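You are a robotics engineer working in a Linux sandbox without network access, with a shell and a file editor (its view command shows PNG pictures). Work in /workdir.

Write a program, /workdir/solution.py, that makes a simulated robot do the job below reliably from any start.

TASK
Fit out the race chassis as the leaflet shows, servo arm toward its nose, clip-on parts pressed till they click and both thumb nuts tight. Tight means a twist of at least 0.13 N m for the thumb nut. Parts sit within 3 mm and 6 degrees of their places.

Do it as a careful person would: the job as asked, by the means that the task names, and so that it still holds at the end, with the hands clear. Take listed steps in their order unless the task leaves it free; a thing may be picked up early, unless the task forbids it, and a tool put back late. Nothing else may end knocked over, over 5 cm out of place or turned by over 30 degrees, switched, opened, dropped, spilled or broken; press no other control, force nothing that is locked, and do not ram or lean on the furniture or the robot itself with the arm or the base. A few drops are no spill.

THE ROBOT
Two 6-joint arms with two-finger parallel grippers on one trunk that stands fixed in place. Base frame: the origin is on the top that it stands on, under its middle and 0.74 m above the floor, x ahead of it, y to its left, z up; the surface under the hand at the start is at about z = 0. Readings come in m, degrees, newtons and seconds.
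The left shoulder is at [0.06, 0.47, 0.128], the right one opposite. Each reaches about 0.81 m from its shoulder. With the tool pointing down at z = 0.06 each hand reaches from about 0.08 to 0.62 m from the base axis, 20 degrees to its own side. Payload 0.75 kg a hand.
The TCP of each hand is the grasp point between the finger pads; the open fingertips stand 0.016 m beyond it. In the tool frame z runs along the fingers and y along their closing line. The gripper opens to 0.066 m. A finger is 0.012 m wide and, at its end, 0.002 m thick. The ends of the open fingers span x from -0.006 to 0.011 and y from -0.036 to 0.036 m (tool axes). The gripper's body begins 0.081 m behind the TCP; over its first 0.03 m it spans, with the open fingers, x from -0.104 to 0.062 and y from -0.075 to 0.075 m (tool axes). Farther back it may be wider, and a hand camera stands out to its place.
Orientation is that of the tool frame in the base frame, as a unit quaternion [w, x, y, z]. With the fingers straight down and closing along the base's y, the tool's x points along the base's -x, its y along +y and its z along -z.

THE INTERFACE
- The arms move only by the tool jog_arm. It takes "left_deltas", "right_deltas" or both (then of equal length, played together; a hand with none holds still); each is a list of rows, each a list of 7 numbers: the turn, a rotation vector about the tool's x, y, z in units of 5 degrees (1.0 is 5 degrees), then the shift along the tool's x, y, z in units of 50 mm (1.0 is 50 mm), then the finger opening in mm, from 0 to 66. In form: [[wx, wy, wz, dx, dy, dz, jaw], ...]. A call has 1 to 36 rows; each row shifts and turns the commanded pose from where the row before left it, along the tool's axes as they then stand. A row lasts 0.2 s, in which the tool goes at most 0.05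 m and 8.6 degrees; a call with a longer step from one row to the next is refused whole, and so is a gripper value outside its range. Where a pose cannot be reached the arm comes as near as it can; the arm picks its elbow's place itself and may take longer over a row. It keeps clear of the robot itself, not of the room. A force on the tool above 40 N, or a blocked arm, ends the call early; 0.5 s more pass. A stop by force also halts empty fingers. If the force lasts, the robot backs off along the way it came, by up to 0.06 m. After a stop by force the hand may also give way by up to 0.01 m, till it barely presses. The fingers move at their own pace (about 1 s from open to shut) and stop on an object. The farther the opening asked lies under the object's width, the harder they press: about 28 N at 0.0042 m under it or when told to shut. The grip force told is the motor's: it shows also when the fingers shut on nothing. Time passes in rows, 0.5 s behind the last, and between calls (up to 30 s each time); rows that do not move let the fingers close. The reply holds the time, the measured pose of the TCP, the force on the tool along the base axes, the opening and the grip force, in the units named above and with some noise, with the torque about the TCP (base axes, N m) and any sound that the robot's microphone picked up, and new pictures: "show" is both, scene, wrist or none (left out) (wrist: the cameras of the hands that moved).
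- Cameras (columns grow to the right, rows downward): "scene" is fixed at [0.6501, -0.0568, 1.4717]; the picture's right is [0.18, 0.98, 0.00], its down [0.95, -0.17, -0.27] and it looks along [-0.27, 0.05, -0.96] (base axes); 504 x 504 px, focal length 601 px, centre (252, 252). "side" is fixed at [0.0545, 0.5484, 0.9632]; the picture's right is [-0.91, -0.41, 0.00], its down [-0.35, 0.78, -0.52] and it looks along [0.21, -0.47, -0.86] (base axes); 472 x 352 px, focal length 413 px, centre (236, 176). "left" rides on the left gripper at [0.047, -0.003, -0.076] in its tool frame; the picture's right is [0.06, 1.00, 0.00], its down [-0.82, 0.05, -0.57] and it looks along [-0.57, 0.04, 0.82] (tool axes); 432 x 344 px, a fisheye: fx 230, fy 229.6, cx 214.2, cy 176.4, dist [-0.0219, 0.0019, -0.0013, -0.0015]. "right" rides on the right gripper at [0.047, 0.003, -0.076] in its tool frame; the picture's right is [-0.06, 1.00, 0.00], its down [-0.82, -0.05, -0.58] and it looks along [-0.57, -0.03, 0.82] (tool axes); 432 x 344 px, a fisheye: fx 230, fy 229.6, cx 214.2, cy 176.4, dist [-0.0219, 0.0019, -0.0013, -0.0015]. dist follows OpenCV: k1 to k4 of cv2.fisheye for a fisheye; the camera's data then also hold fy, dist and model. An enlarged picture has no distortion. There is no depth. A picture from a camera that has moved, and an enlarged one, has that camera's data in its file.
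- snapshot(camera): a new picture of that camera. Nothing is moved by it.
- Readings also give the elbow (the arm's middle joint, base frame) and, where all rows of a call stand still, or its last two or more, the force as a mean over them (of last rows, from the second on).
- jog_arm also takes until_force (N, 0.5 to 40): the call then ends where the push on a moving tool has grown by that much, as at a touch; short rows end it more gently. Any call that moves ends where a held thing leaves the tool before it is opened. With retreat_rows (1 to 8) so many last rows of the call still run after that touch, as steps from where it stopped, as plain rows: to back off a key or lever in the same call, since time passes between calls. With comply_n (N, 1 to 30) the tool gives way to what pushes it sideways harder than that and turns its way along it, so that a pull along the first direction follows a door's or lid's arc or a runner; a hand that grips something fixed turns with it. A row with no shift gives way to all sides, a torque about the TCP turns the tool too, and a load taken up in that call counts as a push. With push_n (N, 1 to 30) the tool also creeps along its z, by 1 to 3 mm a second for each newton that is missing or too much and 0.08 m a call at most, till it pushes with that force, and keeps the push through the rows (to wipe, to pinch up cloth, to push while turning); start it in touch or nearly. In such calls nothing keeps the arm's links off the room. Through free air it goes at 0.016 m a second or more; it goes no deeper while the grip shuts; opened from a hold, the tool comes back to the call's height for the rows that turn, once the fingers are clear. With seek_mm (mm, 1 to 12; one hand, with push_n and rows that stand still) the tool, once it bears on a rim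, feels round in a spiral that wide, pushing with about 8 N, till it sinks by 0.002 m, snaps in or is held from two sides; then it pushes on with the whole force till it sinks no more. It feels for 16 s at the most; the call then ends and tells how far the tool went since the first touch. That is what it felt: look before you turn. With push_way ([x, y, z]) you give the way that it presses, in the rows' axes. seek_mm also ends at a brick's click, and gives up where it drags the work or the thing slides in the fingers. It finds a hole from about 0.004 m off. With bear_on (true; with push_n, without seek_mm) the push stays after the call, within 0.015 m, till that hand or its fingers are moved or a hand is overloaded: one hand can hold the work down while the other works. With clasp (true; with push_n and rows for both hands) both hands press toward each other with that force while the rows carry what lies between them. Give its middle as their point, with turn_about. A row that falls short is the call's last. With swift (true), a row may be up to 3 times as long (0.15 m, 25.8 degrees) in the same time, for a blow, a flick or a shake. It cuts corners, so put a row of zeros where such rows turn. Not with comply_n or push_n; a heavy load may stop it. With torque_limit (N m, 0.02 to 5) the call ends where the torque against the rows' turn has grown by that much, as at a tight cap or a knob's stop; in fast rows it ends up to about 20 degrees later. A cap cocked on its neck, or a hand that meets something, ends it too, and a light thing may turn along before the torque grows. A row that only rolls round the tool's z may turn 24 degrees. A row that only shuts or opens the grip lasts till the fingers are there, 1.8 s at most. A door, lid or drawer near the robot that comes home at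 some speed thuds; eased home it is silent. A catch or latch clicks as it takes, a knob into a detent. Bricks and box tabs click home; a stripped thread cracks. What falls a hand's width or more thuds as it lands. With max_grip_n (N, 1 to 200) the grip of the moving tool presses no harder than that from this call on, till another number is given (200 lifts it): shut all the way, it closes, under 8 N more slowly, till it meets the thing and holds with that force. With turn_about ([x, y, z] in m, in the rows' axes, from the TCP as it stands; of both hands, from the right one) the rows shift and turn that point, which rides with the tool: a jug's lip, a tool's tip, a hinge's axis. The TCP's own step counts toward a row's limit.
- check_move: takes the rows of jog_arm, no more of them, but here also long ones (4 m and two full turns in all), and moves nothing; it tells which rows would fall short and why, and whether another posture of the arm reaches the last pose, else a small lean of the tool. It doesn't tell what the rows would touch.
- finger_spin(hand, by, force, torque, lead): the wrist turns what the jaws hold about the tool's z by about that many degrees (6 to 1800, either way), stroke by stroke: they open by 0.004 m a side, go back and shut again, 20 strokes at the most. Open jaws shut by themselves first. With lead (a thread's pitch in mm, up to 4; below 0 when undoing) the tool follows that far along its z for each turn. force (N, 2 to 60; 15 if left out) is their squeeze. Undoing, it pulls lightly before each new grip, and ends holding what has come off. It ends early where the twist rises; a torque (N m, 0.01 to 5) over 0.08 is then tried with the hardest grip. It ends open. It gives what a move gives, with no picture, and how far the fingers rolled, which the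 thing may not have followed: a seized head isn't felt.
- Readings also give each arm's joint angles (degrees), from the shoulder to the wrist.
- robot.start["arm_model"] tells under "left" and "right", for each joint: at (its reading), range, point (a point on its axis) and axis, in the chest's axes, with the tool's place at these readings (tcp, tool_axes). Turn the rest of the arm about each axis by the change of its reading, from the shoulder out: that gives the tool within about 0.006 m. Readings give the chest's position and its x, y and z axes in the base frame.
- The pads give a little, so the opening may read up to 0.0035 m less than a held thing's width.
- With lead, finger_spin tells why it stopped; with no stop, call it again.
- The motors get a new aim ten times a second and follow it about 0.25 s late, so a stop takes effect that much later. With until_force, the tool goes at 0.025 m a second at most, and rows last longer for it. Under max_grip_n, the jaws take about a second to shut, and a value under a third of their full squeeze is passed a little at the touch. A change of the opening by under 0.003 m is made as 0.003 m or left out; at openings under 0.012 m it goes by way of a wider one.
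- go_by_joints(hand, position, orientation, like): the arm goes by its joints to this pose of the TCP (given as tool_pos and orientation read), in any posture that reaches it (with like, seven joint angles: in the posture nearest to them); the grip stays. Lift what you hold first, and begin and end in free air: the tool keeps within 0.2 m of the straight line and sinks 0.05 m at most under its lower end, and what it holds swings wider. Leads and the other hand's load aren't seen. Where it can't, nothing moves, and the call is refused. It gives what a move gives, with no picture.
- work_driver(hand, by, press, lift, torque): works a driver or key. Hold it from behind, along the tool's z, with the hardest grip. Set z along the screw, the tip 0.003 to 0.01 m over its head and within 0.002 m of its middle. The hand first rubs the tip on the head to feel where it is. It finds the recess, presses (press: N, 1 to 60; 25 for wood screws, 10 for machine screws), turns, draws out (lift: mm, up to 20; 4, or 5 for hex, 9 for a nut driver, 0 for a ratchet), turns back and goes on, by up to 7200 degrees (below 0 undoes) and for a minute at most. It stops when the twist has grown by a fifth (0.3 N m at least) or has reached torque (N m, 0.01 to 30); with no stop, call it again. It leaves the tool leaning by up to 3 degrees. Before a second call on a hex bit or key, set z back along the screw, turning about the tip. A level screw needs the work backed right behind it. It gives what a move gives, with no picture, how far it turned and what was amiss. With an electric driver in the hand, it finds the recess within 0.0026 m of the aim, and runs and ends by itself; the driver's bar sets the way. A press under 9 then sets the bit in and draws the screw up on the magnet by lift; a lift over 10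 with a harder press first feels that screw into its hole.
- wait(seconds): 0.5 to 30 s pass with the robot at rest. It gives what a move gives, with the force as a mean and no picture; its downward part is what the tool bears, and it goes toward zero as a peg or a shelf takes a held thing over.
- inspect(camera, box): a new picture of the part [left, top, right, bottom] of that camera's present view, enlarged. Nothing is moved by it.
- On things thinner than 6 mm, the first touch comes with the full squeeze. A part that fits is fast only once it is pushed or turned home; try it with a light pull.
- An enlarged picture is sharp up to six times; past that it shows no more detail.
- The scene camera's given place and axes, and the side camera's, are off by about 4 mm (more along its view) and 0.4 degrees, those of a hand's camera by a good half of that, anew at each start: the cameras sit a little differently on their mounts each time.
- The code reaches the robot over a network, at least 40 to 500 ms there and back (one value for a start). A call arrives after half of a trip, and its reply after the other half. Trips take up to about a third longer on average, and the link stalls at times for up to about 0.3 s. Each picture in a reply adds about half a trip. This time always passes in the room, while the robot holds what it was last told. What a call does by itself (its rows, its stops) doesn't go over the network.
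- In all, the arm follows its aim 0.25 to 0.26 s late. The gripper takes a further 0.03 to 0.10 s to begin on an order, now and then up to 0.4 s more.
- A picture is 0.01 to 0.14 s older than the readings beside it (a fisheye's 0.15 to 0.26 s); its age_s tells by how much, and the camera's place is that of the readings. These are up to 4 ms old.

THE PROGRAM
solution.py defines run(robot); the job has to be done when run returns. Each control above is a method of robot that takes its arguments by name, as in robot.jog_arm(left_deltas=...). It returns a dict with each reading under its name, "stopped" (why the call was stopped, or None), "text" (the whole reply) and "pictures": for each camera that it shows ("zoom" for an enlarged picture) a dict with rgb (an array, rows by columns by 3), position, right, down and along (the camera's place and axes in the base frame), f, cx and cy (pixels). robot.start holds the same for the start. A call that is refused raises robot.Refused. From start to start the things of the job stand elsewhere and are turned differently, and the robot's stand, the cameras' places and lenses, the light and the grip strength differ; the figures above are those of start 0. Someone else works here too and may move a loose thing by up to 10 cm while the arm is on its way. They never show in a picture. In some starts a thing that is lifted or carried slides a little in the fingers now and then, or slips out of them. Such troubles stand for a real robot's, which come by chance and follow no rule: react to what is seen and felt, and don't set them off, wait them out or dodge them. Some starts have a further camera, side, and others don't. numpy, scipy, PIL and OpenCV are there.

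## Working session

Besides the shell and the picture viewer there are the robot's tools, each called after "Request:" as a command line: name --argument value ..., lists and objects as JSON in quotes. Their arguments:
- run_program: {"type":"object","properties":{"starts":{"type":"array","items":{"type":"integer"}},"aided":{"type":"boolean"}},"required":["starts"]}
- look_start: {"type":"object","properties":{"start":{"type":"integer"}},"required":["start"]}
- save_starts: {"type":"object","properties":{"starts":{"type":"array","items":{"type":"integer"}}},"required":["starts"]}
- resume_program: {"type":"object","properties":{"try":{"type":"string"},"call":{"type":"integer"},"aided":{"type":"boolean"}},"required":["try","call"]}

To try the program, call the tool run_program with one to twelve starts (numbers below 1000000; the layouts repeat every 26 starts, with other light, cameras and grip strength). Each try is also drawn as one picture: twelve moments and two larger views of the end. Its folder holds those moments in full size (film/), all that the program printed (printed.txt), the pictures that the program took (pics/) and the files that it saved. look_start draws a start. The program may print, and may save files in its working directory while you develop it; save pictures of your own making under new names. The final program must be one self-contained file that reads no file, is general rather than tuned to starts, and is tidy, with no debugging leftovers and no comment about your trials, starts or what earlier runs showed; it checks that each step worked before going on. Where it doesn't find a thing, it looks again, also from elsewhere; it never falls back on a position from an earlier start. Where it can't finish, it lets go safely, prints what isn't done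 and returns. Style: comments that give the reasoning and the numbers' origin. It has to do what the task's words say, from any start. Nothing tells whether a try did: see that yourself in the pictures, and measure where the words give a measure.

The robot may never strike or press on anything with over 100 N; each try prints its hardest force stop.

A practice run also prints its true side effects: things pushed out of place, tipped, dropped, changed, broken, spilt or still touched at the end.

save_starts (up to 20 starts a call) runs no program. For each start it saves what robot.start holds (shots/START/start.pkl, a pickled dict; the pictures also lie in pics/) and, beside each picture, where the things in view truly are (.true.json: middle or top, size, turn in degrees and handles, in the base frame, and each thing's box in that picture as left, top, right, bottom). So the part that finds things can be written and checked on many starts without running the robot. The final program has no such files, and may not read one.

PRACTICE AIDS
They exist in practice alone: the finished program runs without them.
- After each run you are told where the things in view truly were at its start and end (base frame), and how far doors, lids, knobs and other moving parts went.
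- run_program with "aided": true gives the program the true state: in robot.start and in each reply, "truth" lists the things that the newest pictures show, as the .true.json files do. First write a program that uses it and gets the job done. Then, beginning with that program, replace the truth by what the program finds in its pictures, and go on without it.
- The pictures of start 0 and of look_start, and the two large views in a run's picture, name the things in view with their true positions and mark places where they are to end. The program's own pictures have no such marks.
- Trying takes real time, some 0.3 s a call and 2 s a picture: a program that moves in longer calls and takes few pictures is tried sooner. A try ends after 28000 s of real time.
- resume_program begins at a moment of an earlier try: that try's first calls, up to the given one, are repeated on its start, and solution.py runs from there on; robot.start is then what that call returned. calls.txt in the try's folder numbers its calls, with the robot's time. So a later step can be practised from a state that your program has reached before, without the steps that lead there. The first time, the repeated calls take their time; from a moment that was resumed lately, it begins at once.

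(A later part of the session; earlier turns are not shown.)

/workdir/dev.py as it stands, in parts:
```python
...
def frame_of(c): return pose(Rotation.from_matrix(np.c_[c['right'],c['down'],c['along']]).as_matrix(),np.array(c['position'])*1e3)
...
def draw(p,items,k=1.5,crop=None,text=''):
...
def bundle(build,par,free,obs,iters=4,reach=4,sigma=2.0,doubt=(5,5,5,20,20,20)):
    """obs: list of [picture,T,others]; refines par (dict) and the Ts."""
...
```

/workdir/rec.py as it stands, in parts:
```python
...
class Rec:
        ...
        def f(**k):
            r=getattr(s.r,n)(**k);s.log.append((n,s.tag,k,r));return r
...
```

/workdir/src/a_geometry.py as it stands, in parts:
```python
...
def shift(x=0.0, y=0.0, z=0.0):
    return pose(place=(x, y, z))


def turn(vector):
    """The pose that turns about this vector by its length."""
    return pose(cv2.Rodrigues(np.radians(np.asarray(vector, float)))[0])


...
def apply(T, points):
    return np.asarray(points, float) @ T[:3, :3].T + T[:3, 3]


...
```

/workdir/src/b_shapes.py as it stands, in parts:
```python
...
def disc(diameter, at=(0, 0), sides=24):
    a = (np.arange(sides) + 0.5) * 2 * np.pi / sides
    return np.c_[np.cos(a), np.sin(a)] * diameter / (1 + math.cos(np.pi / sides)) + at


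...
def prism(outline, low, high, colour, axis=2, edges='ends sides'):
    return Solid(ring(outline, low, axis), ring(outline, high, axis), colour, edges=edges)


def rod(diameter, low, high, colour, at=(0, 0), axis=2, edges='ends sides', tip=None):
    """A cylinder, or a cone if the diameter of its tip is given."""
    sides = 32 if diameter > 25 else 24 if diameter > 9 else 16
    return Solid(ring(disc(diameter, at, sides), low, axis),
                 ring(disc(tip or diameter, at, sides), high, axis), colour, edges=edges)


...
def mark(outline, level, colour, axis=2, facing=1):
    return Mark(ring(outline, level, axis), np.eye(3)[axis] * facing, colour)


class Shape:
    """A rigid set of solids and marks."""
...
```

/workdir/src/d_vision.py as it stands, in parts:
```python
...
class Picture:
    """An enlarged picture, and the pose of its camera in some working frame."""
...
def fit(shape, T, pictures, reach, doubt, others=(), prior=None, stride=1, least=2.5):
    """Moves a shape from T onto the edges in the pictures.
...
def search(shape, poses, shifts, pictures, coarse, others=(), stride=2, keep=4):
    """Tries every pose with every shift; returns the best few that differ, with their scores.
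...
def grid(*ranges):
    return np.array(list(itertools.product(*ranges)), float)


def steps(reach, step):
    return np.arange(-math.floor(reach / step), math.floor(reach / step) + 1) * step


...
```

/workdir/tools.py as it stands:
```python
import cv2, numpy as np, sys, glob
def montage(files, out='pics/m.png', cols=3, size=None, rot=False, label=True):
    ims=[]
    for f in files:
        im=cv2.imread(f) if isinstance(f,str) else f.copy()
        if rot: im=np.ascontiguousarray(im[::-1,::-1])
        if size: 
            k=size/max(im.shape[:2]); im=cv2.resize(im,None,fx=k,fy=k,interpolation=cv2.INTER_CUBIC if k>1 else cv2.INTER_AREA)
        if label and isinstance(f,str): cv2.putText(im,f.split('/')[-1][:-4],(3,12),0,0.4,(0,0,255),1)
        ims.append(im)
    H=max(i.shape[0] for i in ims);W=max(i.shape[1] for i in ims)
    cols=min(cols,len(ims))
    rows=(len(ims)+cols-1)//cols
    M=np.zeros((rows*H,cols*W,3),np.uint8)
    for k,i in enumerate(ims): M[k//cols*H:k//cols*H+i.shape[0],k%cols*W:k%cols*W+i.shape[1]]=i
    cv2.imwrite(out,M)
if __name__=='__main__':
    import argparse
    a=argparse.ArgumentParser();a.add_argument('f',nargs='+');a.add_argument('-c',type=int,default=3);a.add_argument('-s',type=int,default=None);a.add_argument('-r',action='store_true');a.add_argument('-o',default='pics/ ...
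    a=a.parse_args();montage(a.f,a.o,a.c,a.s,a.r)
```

View /workdir/start0/pics/000_scene.png

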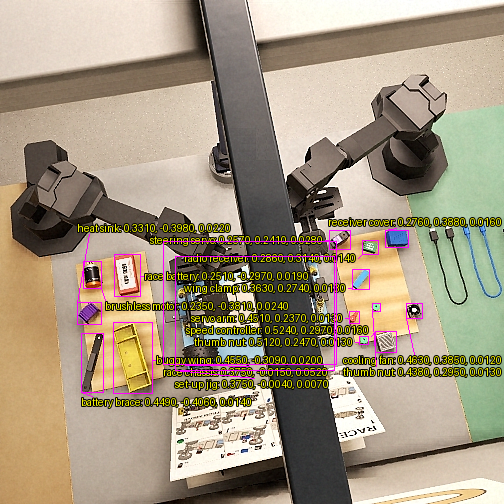

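View /workdir/pics/leaflet.png

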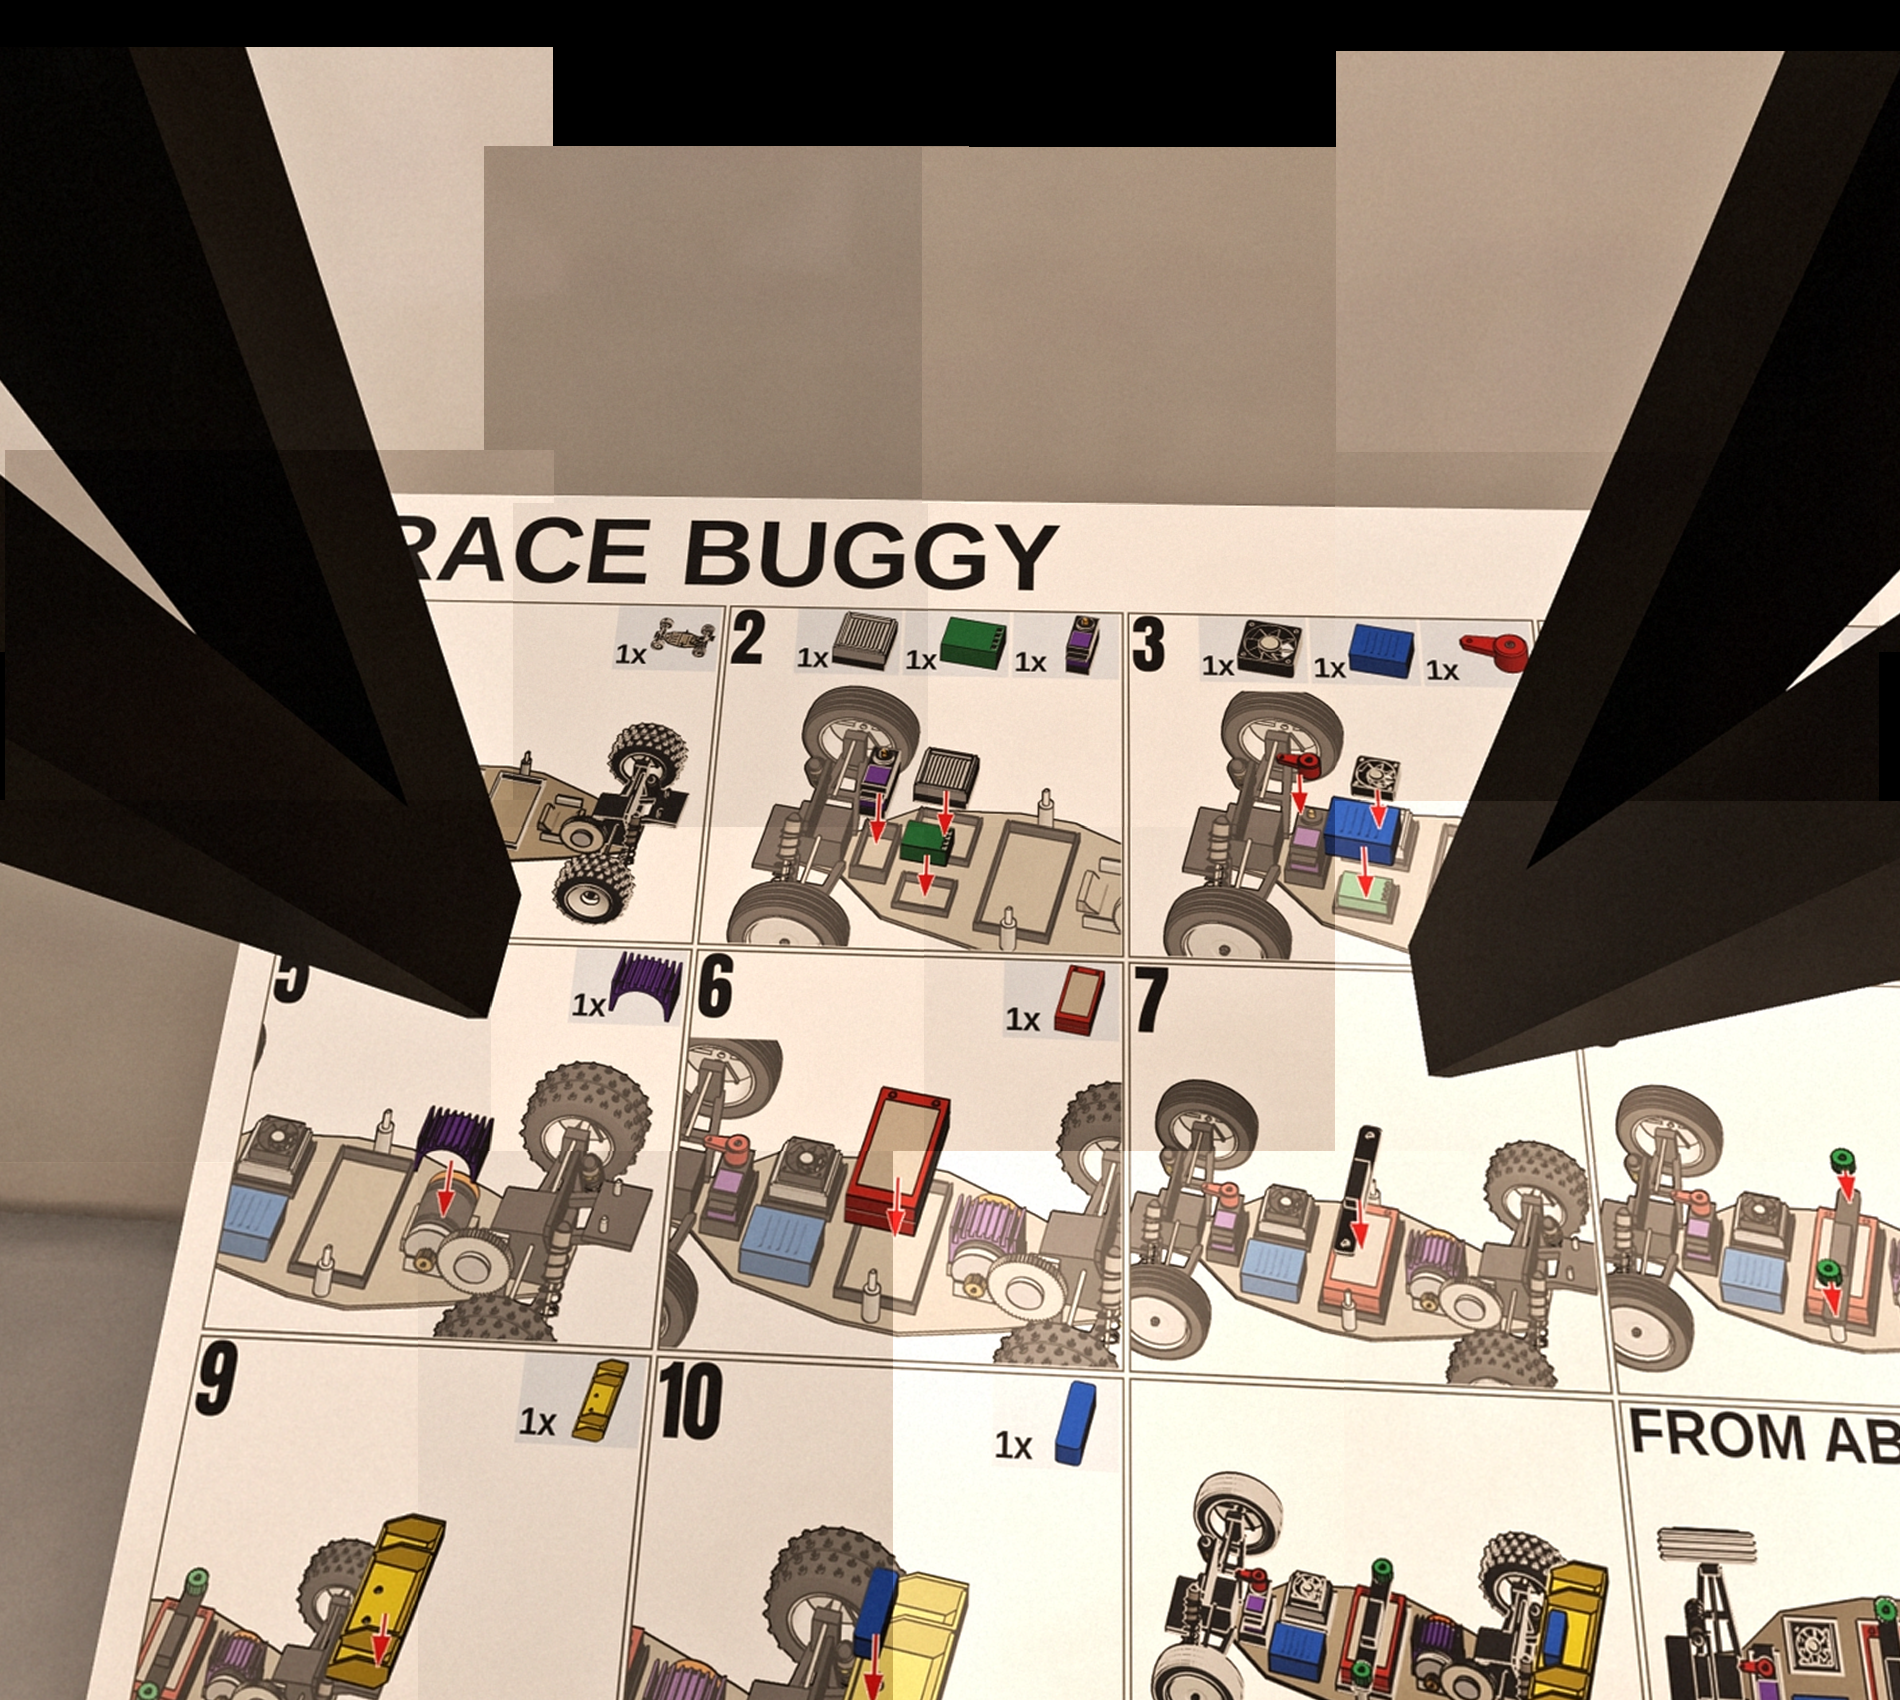

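```bash
cd /workdir; ls shots/4 shots/4/pics; python - <<'E'
import json,pickle
s=pickle.load(open('shots/4/start.pkl','rb'))
print(s.keys())
t=json.load(open('shots/4/pics/000_scene.true.json'))
for x in (t if isinstance(t,list) else t.get('things',t)): print(x)
E
ls runs; cat runs/021*/printed.txt | head -80
```

```text
shots/4:
pics
start.pkl

shots/4/pics:
000_left.json
000_left.png
000_left.true.json
000_right.json
000_right.png
000_right.true.json
000_scene.json
000_scene.png
000_scene.true.json
000_side.json
000_side.png
000_side.true.json
dict_keys(['stopped', 'text', 'clock', 'left_tool_pos', 'left_orientation', 'left_contact_force', 'left_ft_torque', 'left_gripper_width', 'left_grip_force', 'left_joint angles', 'left_elbow', 'right_tool_pos', 'right_orientation', 'right_contact_force', 'right_ft_torque', 'right_gripper_width', 'right_grip_force', 'right_joint angles', 'right_elbow', 'chest position', 'chest axes', 'pictures', 'arm_model'])
{'name': 'steering servo', 'centre': [0.235, 0.271, 0.028], 'size': [0.02, 0.054, 0.044], 'yaw': -174.0, 'tilt': 0, 'foot_top_z': [0.006, 0.05], 'box': [318, 353, 341, 376]}
{'name': 'radio receiver', 'centre': [0.205, 0.348, 0.014], 'size': [0.034, 0.024, 0.016], 'yaw': 35.0, 'tilt': 0, 'foot_top_z': [0.006, 0.022], 'box': [353, 377, 368, 396]}
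{'name': 'speed controller', 'centre': [0.351, 0.284, 0.017], 'size': [0.04, 0.037, 0.022], 'yaw': 154.0, 'tilt': 0, 'foot_top_z': [0.006, 0.028], 'box': [280, 389, 301, 410]}
{'name': 'brushless motor', 'centre': [0.235, -0.371, 0.024], 'size': [0.036, 0.065, 0.036], 'yaw': -90.0, 'tilt': 3, 'foot_top_z': [0.005, 0.043], 'box': [163, 151, 179, 172]}
{'name': 'race battery', 'centre': [0.213, -0.273, 0.019], 'size': [0.047, 0.096, 0.025], 'yaw': -180.0, 'tilt': 0, 'foot_top_z': [0.006, 0.031], 'box': [203, 177, 223, 203]}
{'name': 'battery brace', 'centre': [0.443, -0.362, 0.014], 'size': [0.018, 0.14, 0.015], 'yaw': -90.0, 'tilt': 0, 'foot_top_z': [0.006, 0.021], 'box': [84, 191, 135, 224]}
{'name': 'buggy wing', 'centre': [0.411, -0.288, 0.02], 'size': [0.056, 0.154, 0.028], 'yaw': -90.0, 'tilt': 0, 'foot_top_z': [0.006, 0.034], 'box': [101, 194, 167, 247]}
{'name': 'servo arm', 'centre': [0.413, 0.255, 0.013], 'size': [0.032, 0.016, 0.013], 'yaw': -78.0, 'tilt': 0, 'foot_top_z': [0.006, 0.019], 'box': [253, 399, 265, 411]}
{'name': 'receiver cover', 'centre': [0.274, 0.36, 0.017], 'size': [0.048, 0.038, 0.021], 'yaw': -137.0, 'tilt': 0, 'foot_top_z': [0.006, 0.027], 'box': [328, 395, 350, 422]}
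{'name': 'cooling fan', 'centre': [0.365, 0.372, 0.012], 'size': [0.03, 0.03, 0.011], 'yaw': -44.0, 'tilt': 0, 'foot_top_z': [0.006, 0.017], 'box': [301, 430, 317, 446]}
{'name': 'heat sink', 'centre': [0.478, -0.418, 0.019], 'size': [0.044, 0.028, 0.032], 'yaw': -128.0, 'tilt': 8, 'foot_top_z': [0.0, 0.038], 'box': [76, 185, 94, 207]}
{'name': 'thumb nut', 'centre': [0.469, 0.266, 0.013], 'size': [0.019, 0.019, 0.013], 'yaw': -167.0, 'tilt': 0, 'foot_top_z': [0.006, 0.019], 'box': [237, 420, 246, 429]}
{'name': 'thumb nut', 'centre': [0.425, 0.316, 0.013], 'size': [0.019, 0.019, 0.013], 'yaw': -85.0, 'tilt': 0, 'foot_top_z': [0.006, 0.019], 'box': [266, 428, 275, 437]}
{'name': 'wing clamp', 'centre': [0.427, 0.368, 0.013], 'size': [0.016, 0.052, 0.014], 'yaw': -85.0, 'tilt': 0, 'foot_top_z': [0.006, 0.02], 'box': [273, 443, 296, 464]}
{'name': 'race chassis', 'centre': [0.325, -0.015, 0.052], 'size': [0.394, 0.246, 0.094], 'yaw': -90.0, 'tilt': 0, 'foot_top_z': [0.005, 0.099], 'box': [142, 201, 314, 381]}
{'name': 'set-up jig', 'centre': [0.325, -0.004, 0.007], 'size': [0.36, 0.264, 0.014], 'yaw': -90.0, 'tilt': 0, 'foot_top_z': [0.0, 0.014], 'box': [141, 218, 317, 388]}
003_start0
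004_start0
005_start0
006_start3
007_start2
008_start0
009_start4
010_start4
011_start2
012_start2
013_start2
013_start3
014_start10
015_start10
016_start10
017_start4
018_start18
019_start18
020_start18
021_start18
[5] cal left 0.66 0.03
[7] cal left 0.78 0.31
[9] cal left 0.71 0.54
[11] cal left 0.76 0.44
[13] cal left 0.7 0.59
[15] cal left 0.66 0.56
[17] cal left 0.7 0.3
[19] cal left 0.69 0.85
[22] cal right 0.73 0.17
[24] cal right 0.79 0.14
[26] cal right 0.7 0.57
[28] cal right 0.73 0.44
[30] cal right 0.69 0.32
[32] cal right 0.62 0.4
[34] cal right 0.73 0.29
[36] cal right 0.7 0.6
[325.2  -11.9   28.18] [(array([ 0.56, -0.36,  0.14, -1.76, -0.15, -2.53]), array([ 0.09,  0.26,  0.02, -0.7 , -0.81,  1.65])), (array([-0.89, -0.42, -0.24,  2.96,  0.34, -5.82]), array([-0.06,  0.07,  0.  , -2.64, -3.05, -0.33]))]
[41] measure battery [np.float64(0.8), np.float64(0.77)] [-1.05  0.57 -0.26  0.24  1.67 -1.64]
[41] plan battery right seat 0.0 lean 0.0 tip [ 0.  0. 13.] w 47.0 x [1.   0.   0.01]
[45] hover 0.88 [ 1.2   0.12 -0.19 -0.49  0.13 -0.89]
[50] at grasp [ 0.07 -0.05 -0.12  0.22 -0.75 -0.44]
[51] width 46.4 47.0 32.5
[53] in hand 0.86 [ 0.03  0.43 -0.01  0.41 -0.16 -0.29]
[57] in hand 0.85 [-0.1   0.02 -0.03  0.1   0.06 -0.07]
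[58] chassis 0.77 492.89 [-0.15 -0.09  0.06  0.5  -0.02  0.59]
[59] over seat [-0.24 -0.12  0.04  0.   -0.28 13.  ]
[60] in hand 0.86 [-0.05  0.01  0.    0.   -0.02 -0.  ]
[61] chassis 0.76 474.23 [-0.1  -0.04 -0.19 -0.01 -0.22  0.24]
[62] over seat [-0.11 -0.13 -0.12 -0.03 -0.21  9.25]
[63] pressed 2 [ 0.09 -0.04  0.23 -0.36 -0.13 -1.62] [ 6.3 10.  10.6] 
[64] pressed 6 [ 0.1  -0.03  0.17 -0.36 -0.13 -1.62] [-0.8 -2.9  6.7] 
[65] pressed 10 [-0.01 -0.    0.13 -0.48 -0.27 -1.63] [ 1.3  2.2 11.3] 
[66] in hand 0.86 [ 0.   -0.86 -0.03  0.03  0.01 -0.13]
[67] chassis 0.79 483.9 [ 0.01  0.02  0.05 -0.    0.12 -0.5 ]
[67] seated [-0.01  0.84  0.11 -0.63 -0.41 -1.  ]
[77] measure brace [np.float64(0.78), np.float64(0.78)] [ 0.38 -0.2  -0.5   0.29  2.59  2.68]
[77] plan brace right seat 0.0 lean 0.0 tip [0.  0.  6.5] w 13.5 x [ 1.   -0.    0.01]
[81] hover 0.71 [-0.01 -0.58  0.04 -0.28  0.06 -0.8 ]
[83] at grasp [ 0.06  0.11  0.23 -0.43  0.07 -0.04]
[84] width 12.8 13.5 33.2
[86] in hand 0.69 [-0.51 -0.08  0.05 -0.08 -0.17 -0.07]
[91] in hand 0.72 [-0.72  0.3   0.05 -0.33 -0.12 -0.24]
[92] chassis 0.78 602.13 [-0.05  0.02  0.14  0.12 -0.04 -0.45]
[94] over seat [ 0.12  0.12 -0.05 -0.21  0.1  21.38]
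[95] in hand 0.72 [-0.6  -0.   -0.01 -0.   -0.04 -0.  ]
[96] chassis 0.76 592.13 [ 0.03 -0.05 -0.04  0.26  0.18  0.72]
[105] over seat [ 0.06 -0.1   0.13 -0.31  0.98 18.08]
[106] pressed 2 [ 0.04 -0.11 -0.05  0.18  0.01 -0.04] [1.  2.3 6.9] 
[107] pressed 6 [ 0.01 -0.09 -0.06  0.17 -0.19 -0.23] [-0.4 -2.1 10.3] 
[108] pressed 10 [ 0.21 -0.18 -0.02  0.11 -0.22 -0.33] [ 6.2 13.  18.6] 
[109] in hand 0.71 [-0.49 -0.49  0.04  0.13 -0.01 -0.06]
[110] chassis 0.73 527.61 [-0.1   0.01 -0.06 -0.33  0.09 -0.47]
[110] seated [-0.18  0.3   0.01  0.51 -0.36  0.21]
[121] measure nut [np.float64(0.51), np.float64(0.51)] [-1.18 -0.65 -6.27  0.01  1.34  1.51]
[121] plan nut left seat 0.0 lean 0.0 tip [0. 0. 4.] w 18.6 x [0.71 0.71 0.  ]
[125] hover 0.55 [ 0.37 -0.76  0.11  0.09 -0.45  0.53]
[129] at grasp [-0.08 -0.12  0.04 -0.28  0.16 -0.22]
[130] width 17.6 18.6 33.0
[132] in hand 0.38 [-0.   -1.54 -0.   -0.75 -0.18  0.09]
[137] in hand 0.36 [ 0.14  4.32 -0.04 -1.47  0.21  3.35]
[138] chassis 0.74 450.6 [ 0.19  0.03 -0.03 -0.33  0.13  0.41]
[141] over seat [ 0.04 -0.08  0.1  -0.41 -0.14 17.02]
[142] in hand 0.35 [ -0.15 -25.95  -0.05  -5.98  -0.11   5.18]
[143] chassis 0.7 433.48 [ 0.1   0.02 -0.01 -0.24 -0.13 -0.42]
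[148] over seat [ 0.15  0.05 -0.06 -0.29  0.4  13.72]
[149] pressed 2 [-0.29  0.14 -0.27 -1.58 -0.5   3.69] [ 0.   0.  13.5] 
[150] pressed 5 [-0.69  0.76 -0.31 -3.18 -1.81  2.62] [  4.4 -12.9  17.5] 
[151] in hand 0.26 [ 0.06 -7.9  -0.   -2.19  0.29  2.28]
[152] chassis 0.74 576.85 [ 0.36 -0.32  0.    2.49  2.45  2.23]
[152] seated [-6.58  6.73 -0.33 -6.86 -5.87 -2.49]
[160] stroke 60 [-0.18 -0.13  9.1 ] [-1.01 -1.64  9.99] [-0.06 -0.17] 18.2 
    0 -0.88 0.24 -0.203 
    1 -1.76 0.12 -0.193 
    2 -2.63 -0.01 -0.152 
    3 -3.62 -0.02 -0.207 
    4 -4.83 0.19 -0.182 
    5 -5.7 0.06 -0.227 
    6 -6.73 0.09 -0.202 
    7 -7.65 0.01 -0.178 
    8 -8.79 0.14 -0.163 
```

```bash
cd /workdir; python - <<'E'
import pickle
L=pickle.load(open('runs/018_start18/log.pkl','rb'))
for i,e in enumerate(L[1:],1):
    if e[0]=='finger_spin':
        h=e[2]['hand']
        for j in range(i-1,0,-1):
            if 'clock' in L[j][3]: break
        print(i,e[2],'before',L[j][3]['clock'],L[j][3][h+'_joint angles'],L[j][3][h+'_tool_pos'])
        print('   after',e[3]['clock'],e[3][h+'_joint angles'],e[3][h+'_tool_pos'],e[3]['stopped'],[k for k in e[3] if not k.startswith(('left','right'))])
        print('   ',[l for l in e[3]['text'].splitlines() if not l.startswith(('left_','right_','chest','clock'))])
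print(L[0][1]['arm_model']['left'])
E
ls runs/021_start18 | head -20; tail -40 runs/021*/printed.txt | cut -c1-200 | grep -v '^\.'
```

```text
457 {'hand': 'left', 'by': 720, 'force': 20, 'torque': 0.16, 'lead': 1.5} before 937.8 [66.1, 36.7, 0.0, 63.4, 2.6, 79.8, 69.2] [0.2638, -0.0117, 0.0813]
   after 971.0 [66.0, 38.0, 0.0, 60.7, 2.8, 82.7, -174.9] [0.2634, -0.012, 0.0829] the arm has no room for the strokes ['stopped', 'text', 'clock', 'chest position', 'chest axes', 'fingers rolled', 'strokes', 'truth', 'pictures']
    ['fingers rolled: 244.0', 'strokes: 5', 'stopped: the arm has no room for the strokes']
458 {'hand': 'left', 'by': 720, 'force': 20, 'torque': 0.16, 'lead': 1.5} before 971.0 [66.0, 38.0, 0.0, 60.7, 2.8, 82.7, -174.9] [0.2634, -0.012, 0.0829]
   after 997.8 [66.1, 37.7, 0.0, 60.6, 2.9, 83.2, -156.2] [0.2627, -0.0112, 0.0858] the arm has no room for the strokes ['stopped', 'text', 'clock', 'chest position', 'chest axes', 'fingers rolled', 'strokes', 'truth', 'pictures']
    ['fingers rolled: 13.0', 'strokes: 3', 'stopped: the arm has no room for the strokes']
497 {'hand': 'left', 'by': 720, 'force': 20, 'torque': 0.16, 'lead': 1.5} before 1070.6 [55.8, 48.4, 0.0, 42.0, 1.0, 85.2, 13.5] [0.3829, -0.011, 0.0811]
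   after 1100.4 [55.7, 50.5, 0.0, 38.2, 1.1, 88.6, -172.3] [0.3826, -0.0107, 0.0801] the arm has no room for the strokes ['stopped', 'text', 'clock', 'chest position', 'chest axes', 'fingers rolled', 'strokes', 'truth', 'pictures']
    ['fingers rolled: 163.0', 'strokes: 5', 'stopped: the arm has no room for the strokes']
498 {'hand': 'left', 'by': 720, 'force': 20, 'torque': 0.16, 'lead': 1.5} before 1100.4 [55.7, 50.5, 0.0, 38.2, 1.1, 88.6, -172.3] [0.3826, -0.0107, 0.0801]
   after 1134.0 [55.8, 50.7, 0.0, 37.6, 0.9, 88.9, -153.1] [0.3828, -0.0112, 0.0808] the arm has no room for the strokes ['stopped', 'text', 'clock', 'chest position', 'chest axes', 'fingers rolled', 'strokes', 'truth', 'pictures']
    ['fingers rolled: 73.0', 'strokes: 4', 'stopped: the arm has no room for the strokes']
{'at': [49.85, 5.27, 0.0, 78.77, -0.04, 96.67, 49.79], 'range': [[-175.0, 175.0], [-104.0, 70.0], [0.0, 0.0], [2.0, 178.0], [-175.0, 175.0], [-105.0, 126.0], [-175.0, 175.0]], 'point': [[0.06, 0.47, -0.048], [0.06, 0.47, 0.0], [0.06, 0.47, 0.0], [0.116, 0.4036, 0.2933], [0.2443, 0.2515, 0.314], [0.3084, 0.1755, 0.3244], [0.3076, 0.1766, 0.2197]], 'axis': [[0.0, 0.0, -1.0], [0.7644, 0.6447, 0.0], [0.0, 0.0, 0.0], [0.7644, 0.6447, 0.0], [-0.6413, 0.7603, -0.1038], [0.7644, 0.6448, 0.0007], [0.0075, -0.01, 0.9999]], 'slides': [False, False, False, False, False, False, False], 'tcp': [0.307, 0.1775, 0.1247], 'tool_axes': [[-1.0, 0.0002, 0.0067], [0.0003, 1.0, 0.01], [-0.0067, 0.01, -0.9999]]}
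calls.txt
film
film.png
kept.pkl
log.pkl
pics
printed.txt
solution.py
v0040.jpg
v0041.jpg
v0045.jpg
v0053.jpg
v0057.jpg
v0058.jpg
v0060.jpg
v0061.jpg
v0066.jpg
v0067.jpg
v0076.jpg
v0077.jpg
    23 -23.73 0.09 -0.145 
    24 -24.75 0.11 -0.196 
    25 -25.83 0.19 -0.11 
    26 -26.75 0.1 -0.156 
    27 -27.92 0.28 -0.188 
    28 -28.94 0.3 -0.118 
    29 -29.75 0.1 -0.17 
[200] measure nut [np.float64(0.55), np.float64(0.55)] [-0.85 -0.22  1.24 -0.    1.99  1.33]
[200] plan nut left seat 0.13 lean -5.0 tip [0. 0. 4.] w 18.6 x [ 0.26  0.96 -0.08]
[204] hover 0.53 [-0.1   0.75  0.    0.53  0.35  0.63]
[213] at grasp [-0.   -0.68 -0.33  6.02 -0.05  5.91]
[214] width 15.0 18.6 33.1
[216] in hand 0.43 [-0.17 -0.08  0.04 -3.16 -0.31  1.52]
[220] in hand 0.42 [-0.2  -0.4   0.03  0.2  -0.06 -0.2 ]
[221] chassis 0.71 479.06 [-0.06  0.11  0.21 -2.14 -3.08 -1.93]
[223] over seat [ 0.11  0.16 -0.19 -0.35 -0.14 15.79]
[224] in hand 0.39 [ 0.13 -0.12 -0.07 -0.31 -0.03  0.47]
[225] chassis 0.69 514.82 [-0.09  0.13 -0.01 -0.14  0.13 -0.55]
[234] over seat [-0.09  0.23  0.02  0.46  0.51 11.7 ]
[235] pressed 2 [-0.22 -0.07 -0.04 -0.68  0.23  5.41] [  8.  -11.8   1.1] 
Traceback (most recent call last):
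  File "solution.py", line 1439, in run
    for p in [J.parts[k] for k in (8,9,10,11)]: J.fit_part(p)
                                                ~~~~~~~~~~^^^
  File "solution.py", line 1362, in fit_part
    self.insert(move.arm, part, held, inv(self.chassis) @ move.target.T, part.widths[move.grasp])
    ~~~~~~~~~~~^^^^^^^^^^^^^^^^^^^^^^^^^^^^^^^^^^^^^^^^^^^^^^^^^^^^^^^^^^^^^^^^^^^^^^^^^^^^^^^^^^
  File "solution.py", line 1346, in insert
    arm.press(tool(0), force, held[:3, 3])
    ~~~~~~~~~^^^^^^^^^^^^^^^^^^^^^^^^^^^^^
  File "solution.py", line 906, in press
    self.play(aims + [aims[-1] + give * (k + 1) / steps for k in range(steps)], hold=1)
    ~~~~~~~~~^^^^^^^^^^^^^^^^^^^^^^^^^^^^^^^^^^^^^^^^^^^^^^^^^^^^^^^^^^^^^^^^^^^^^^^^^^
  File "solution.py", line 807, in play
    raise Stopped(reply['stopped'] or 'out of reach')
<run_path>.Stopped: stopped in row 5 (left hand): the held thing left the tool; the commanded pose is now the measured one
```

```bash
cd /workdir; python - <<'E'
import pickle,cv2
from tools import montage
L=pickle.load(open('runs/021_start18/log.pkl','rb'))
ims=[]
for i,e in enumerate(L[1:],1):
    if e[0]=='inspect' and i in (119,121,125,132,137,142,159,158,157,156,198,200,204,216):
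        im=e[3]['pictures']['zoom']['rgb'][::-1,::-1,::-1].copy();cv2.putText(im,str(i),(3,16),0,0.55,(0,0,255),2);ims.append(im);print(i,im.shape,e[2])
montage(ims[:8],cols=4,size=400)
E
```

```text
119 (432, 432, 3) {'camera': 'left', 'box': [167, 54, 255, 142]}
121 (432, 432, 3) {'camera': 'left', 'box': [167, 56, 255, 144]}
125 (432, 432, 3) {'camera': 'left', 'box': [172, 74, 261, 162]}
132 (432, 432, 3) {'camera': 'left', 'box': [165, 98, 266, 199]}
137 (432, 432, 3) {'camera': 'left', 'box': [165, 100, 266, 200]}
142 (432, 432, 3) {'camera': 'left', 'box': [167, 101, 264, 198]}
157 (432, 432, 3) {'camera': 'left', 'box': [166, 96, 267, 197]}
198 (432, 432, 3) {'camera': 'left', 'box': [159, 50, 248, 139]}
200 (432, 432, 3) {'camera': 'left', 'box': [172, 51, 261, 140]}
204 (432, 432, 3) {'camera': 'left', 'box': [164, 73, 251, 161]}
216 (432, 432, 3) {'camera': 'left', 'box': [168, 102, 262, 196]}
```

View /workdir/pics/m.png

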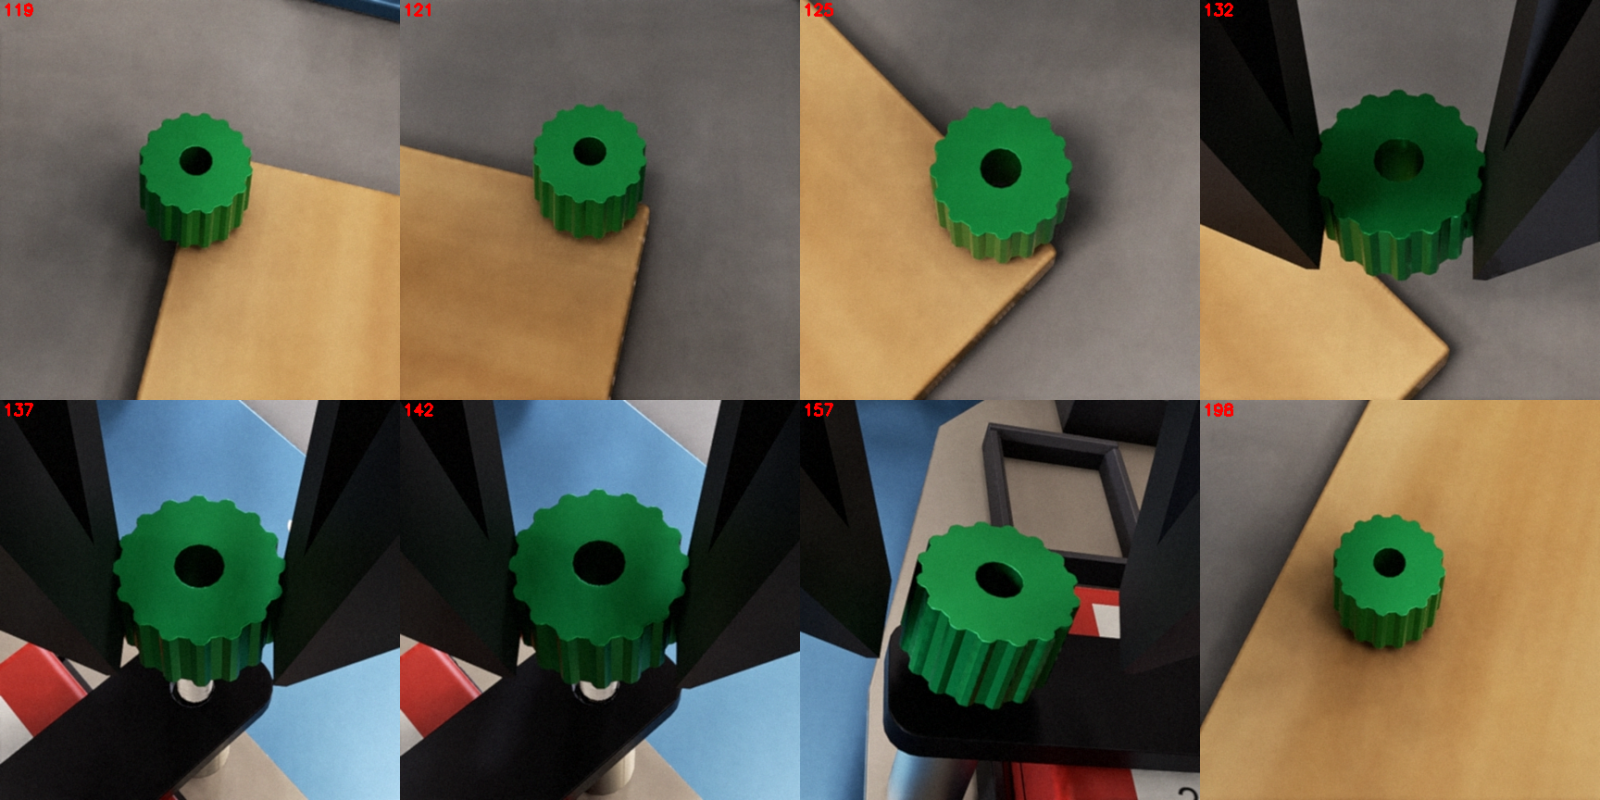

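```bash
cd /workdir; export OMP_NUM_THREADS=1 OPENBLAS_NUM_THREADS=1; cat > t13.py <<'E'
from dev import *
L=pickle.load(open('runs/021_start18/log.pkl','rb'))
def build(p):
    R,r,c,h=p['core']/2,p['rib']/2,p['at'],p['h']
    a0=math.acos((R*R-c*c-r*r)/(2*c*r))
    out=[];pieces=[rod(p['core'],0,h,'green',edges='')]
    for k in range(16):
        T=turn(Z*22.5*k)
        arc=np.array([(c+r*math.cos(t),r*math.sin(t),0) for t in np.linspace(-a0,a0,4)])
        out+=list(apply(T,arc)[:,:2])
    out=np.array(out)
    for k in range(16):
        pieces.append(prism(out[4*k:4*k+4],0,h,'green',edges='low sides outline'))
    return Shape(pieces+[mark(out,h,'green'),mark(disc(p['hole'],sides=16),h,'dark')],1.0)
par=dict(core=17.6,rib=2.4,at=8.3,h=12,hole=5.4)
S=build(par);obs=[]
nuts=[t for t in L[0][1]['truth'] if t['name']=='thumb nut'];print(nuts)
for i,n in ((119,0),(121,0),(125,0),(198,1),(200,1),(204,1)):
    c=L[i][3]['pictures']['zoom'];p=Picture(c,frame_of(c));p.i=i
    T=shift(*np.array(nuts[n]['centre'])*1e3)@shift(z=-6)
    best=search(S,[T@turn(Z*s) for s in np.arange(0,22.5,4.5)],grid(steps(25,.7),steps(25,.7),steps(9,3)),[p],0.35)
    fs=[fit(S,b[1],[p],8,(3,3,5,5,5,8)) for b in best];f=max(fs,key=lambda f:f.support);print(i,[round(b[0],2) for b in best],[round(f.support,2) for f in fs])
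    obs.append([p,f.T])
par=bundle(build,par,['core','rib','at','hole'],obs,iters=4)
S=build(par)
montage([draw(o[0],[(S,o[1])],k=2.5,crop=20) for o in obs],cols=3,size=450)
E
python t13.py
```

```text
[{'name': 'thumb nut', 'centre': [0.461, 0.235, 0.013], 'size': [0.019, 0.019, 0.013], 'yaw': 97.0, 'tilt': 0, 'foot_top_z': [0.006, 0.019]}, {'name': 'thumb nut', 'centre': [0.436, 0.32, 0.013], 'size': [0.019, 0.019, 0.013], 'yaw': -119.0, 'tilt': 0, 'foot_top_z': [0.006, 0.019]}]
119 [np.float64(0.45), np.float64(0.39), np.float64(0.36), np.float64(0.33)] [np.float64(0.54), np.float64(0.34), np.float64(0.55), np.float64(0.55)]
121 [np.float64(0.39), np.float64(0.31), np.float64(0.27)] [np.float64(0.53), np.float64(0.53), np.float64(0.54)]
125 [np.float64(0.47), np.float64(0.36), np.float64(0.33)] [np.float64(0.58), np.float64(0.58), np.float64(0.59)]
198 [np.float64(0.43), np.float64(0.43), np.float64(0.35), np.float64(0.34)] [np.float64(0.53), np.float64(0.53), np.float64(0.53), np.float64(0.52)]
200 [np.float64(0.41), np.float64(0.4), np.float64(0.33), np.float64(0.28)] [np.float64(0.53), np.float64(0.54), np.float64(0.54), np.float64(0.54)]
204 [np.float64(0.48), np.float64(0.46), np.float64(0.4), np.float64(0.38)] [np.float64(0.56), np.float64(0.56), np.float64(0.56), np.float64(0.56)]
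support 0.57 min 0.54 rms 0.48 core=18.87 rib=2.36 at=9.06 hole=5.88
```

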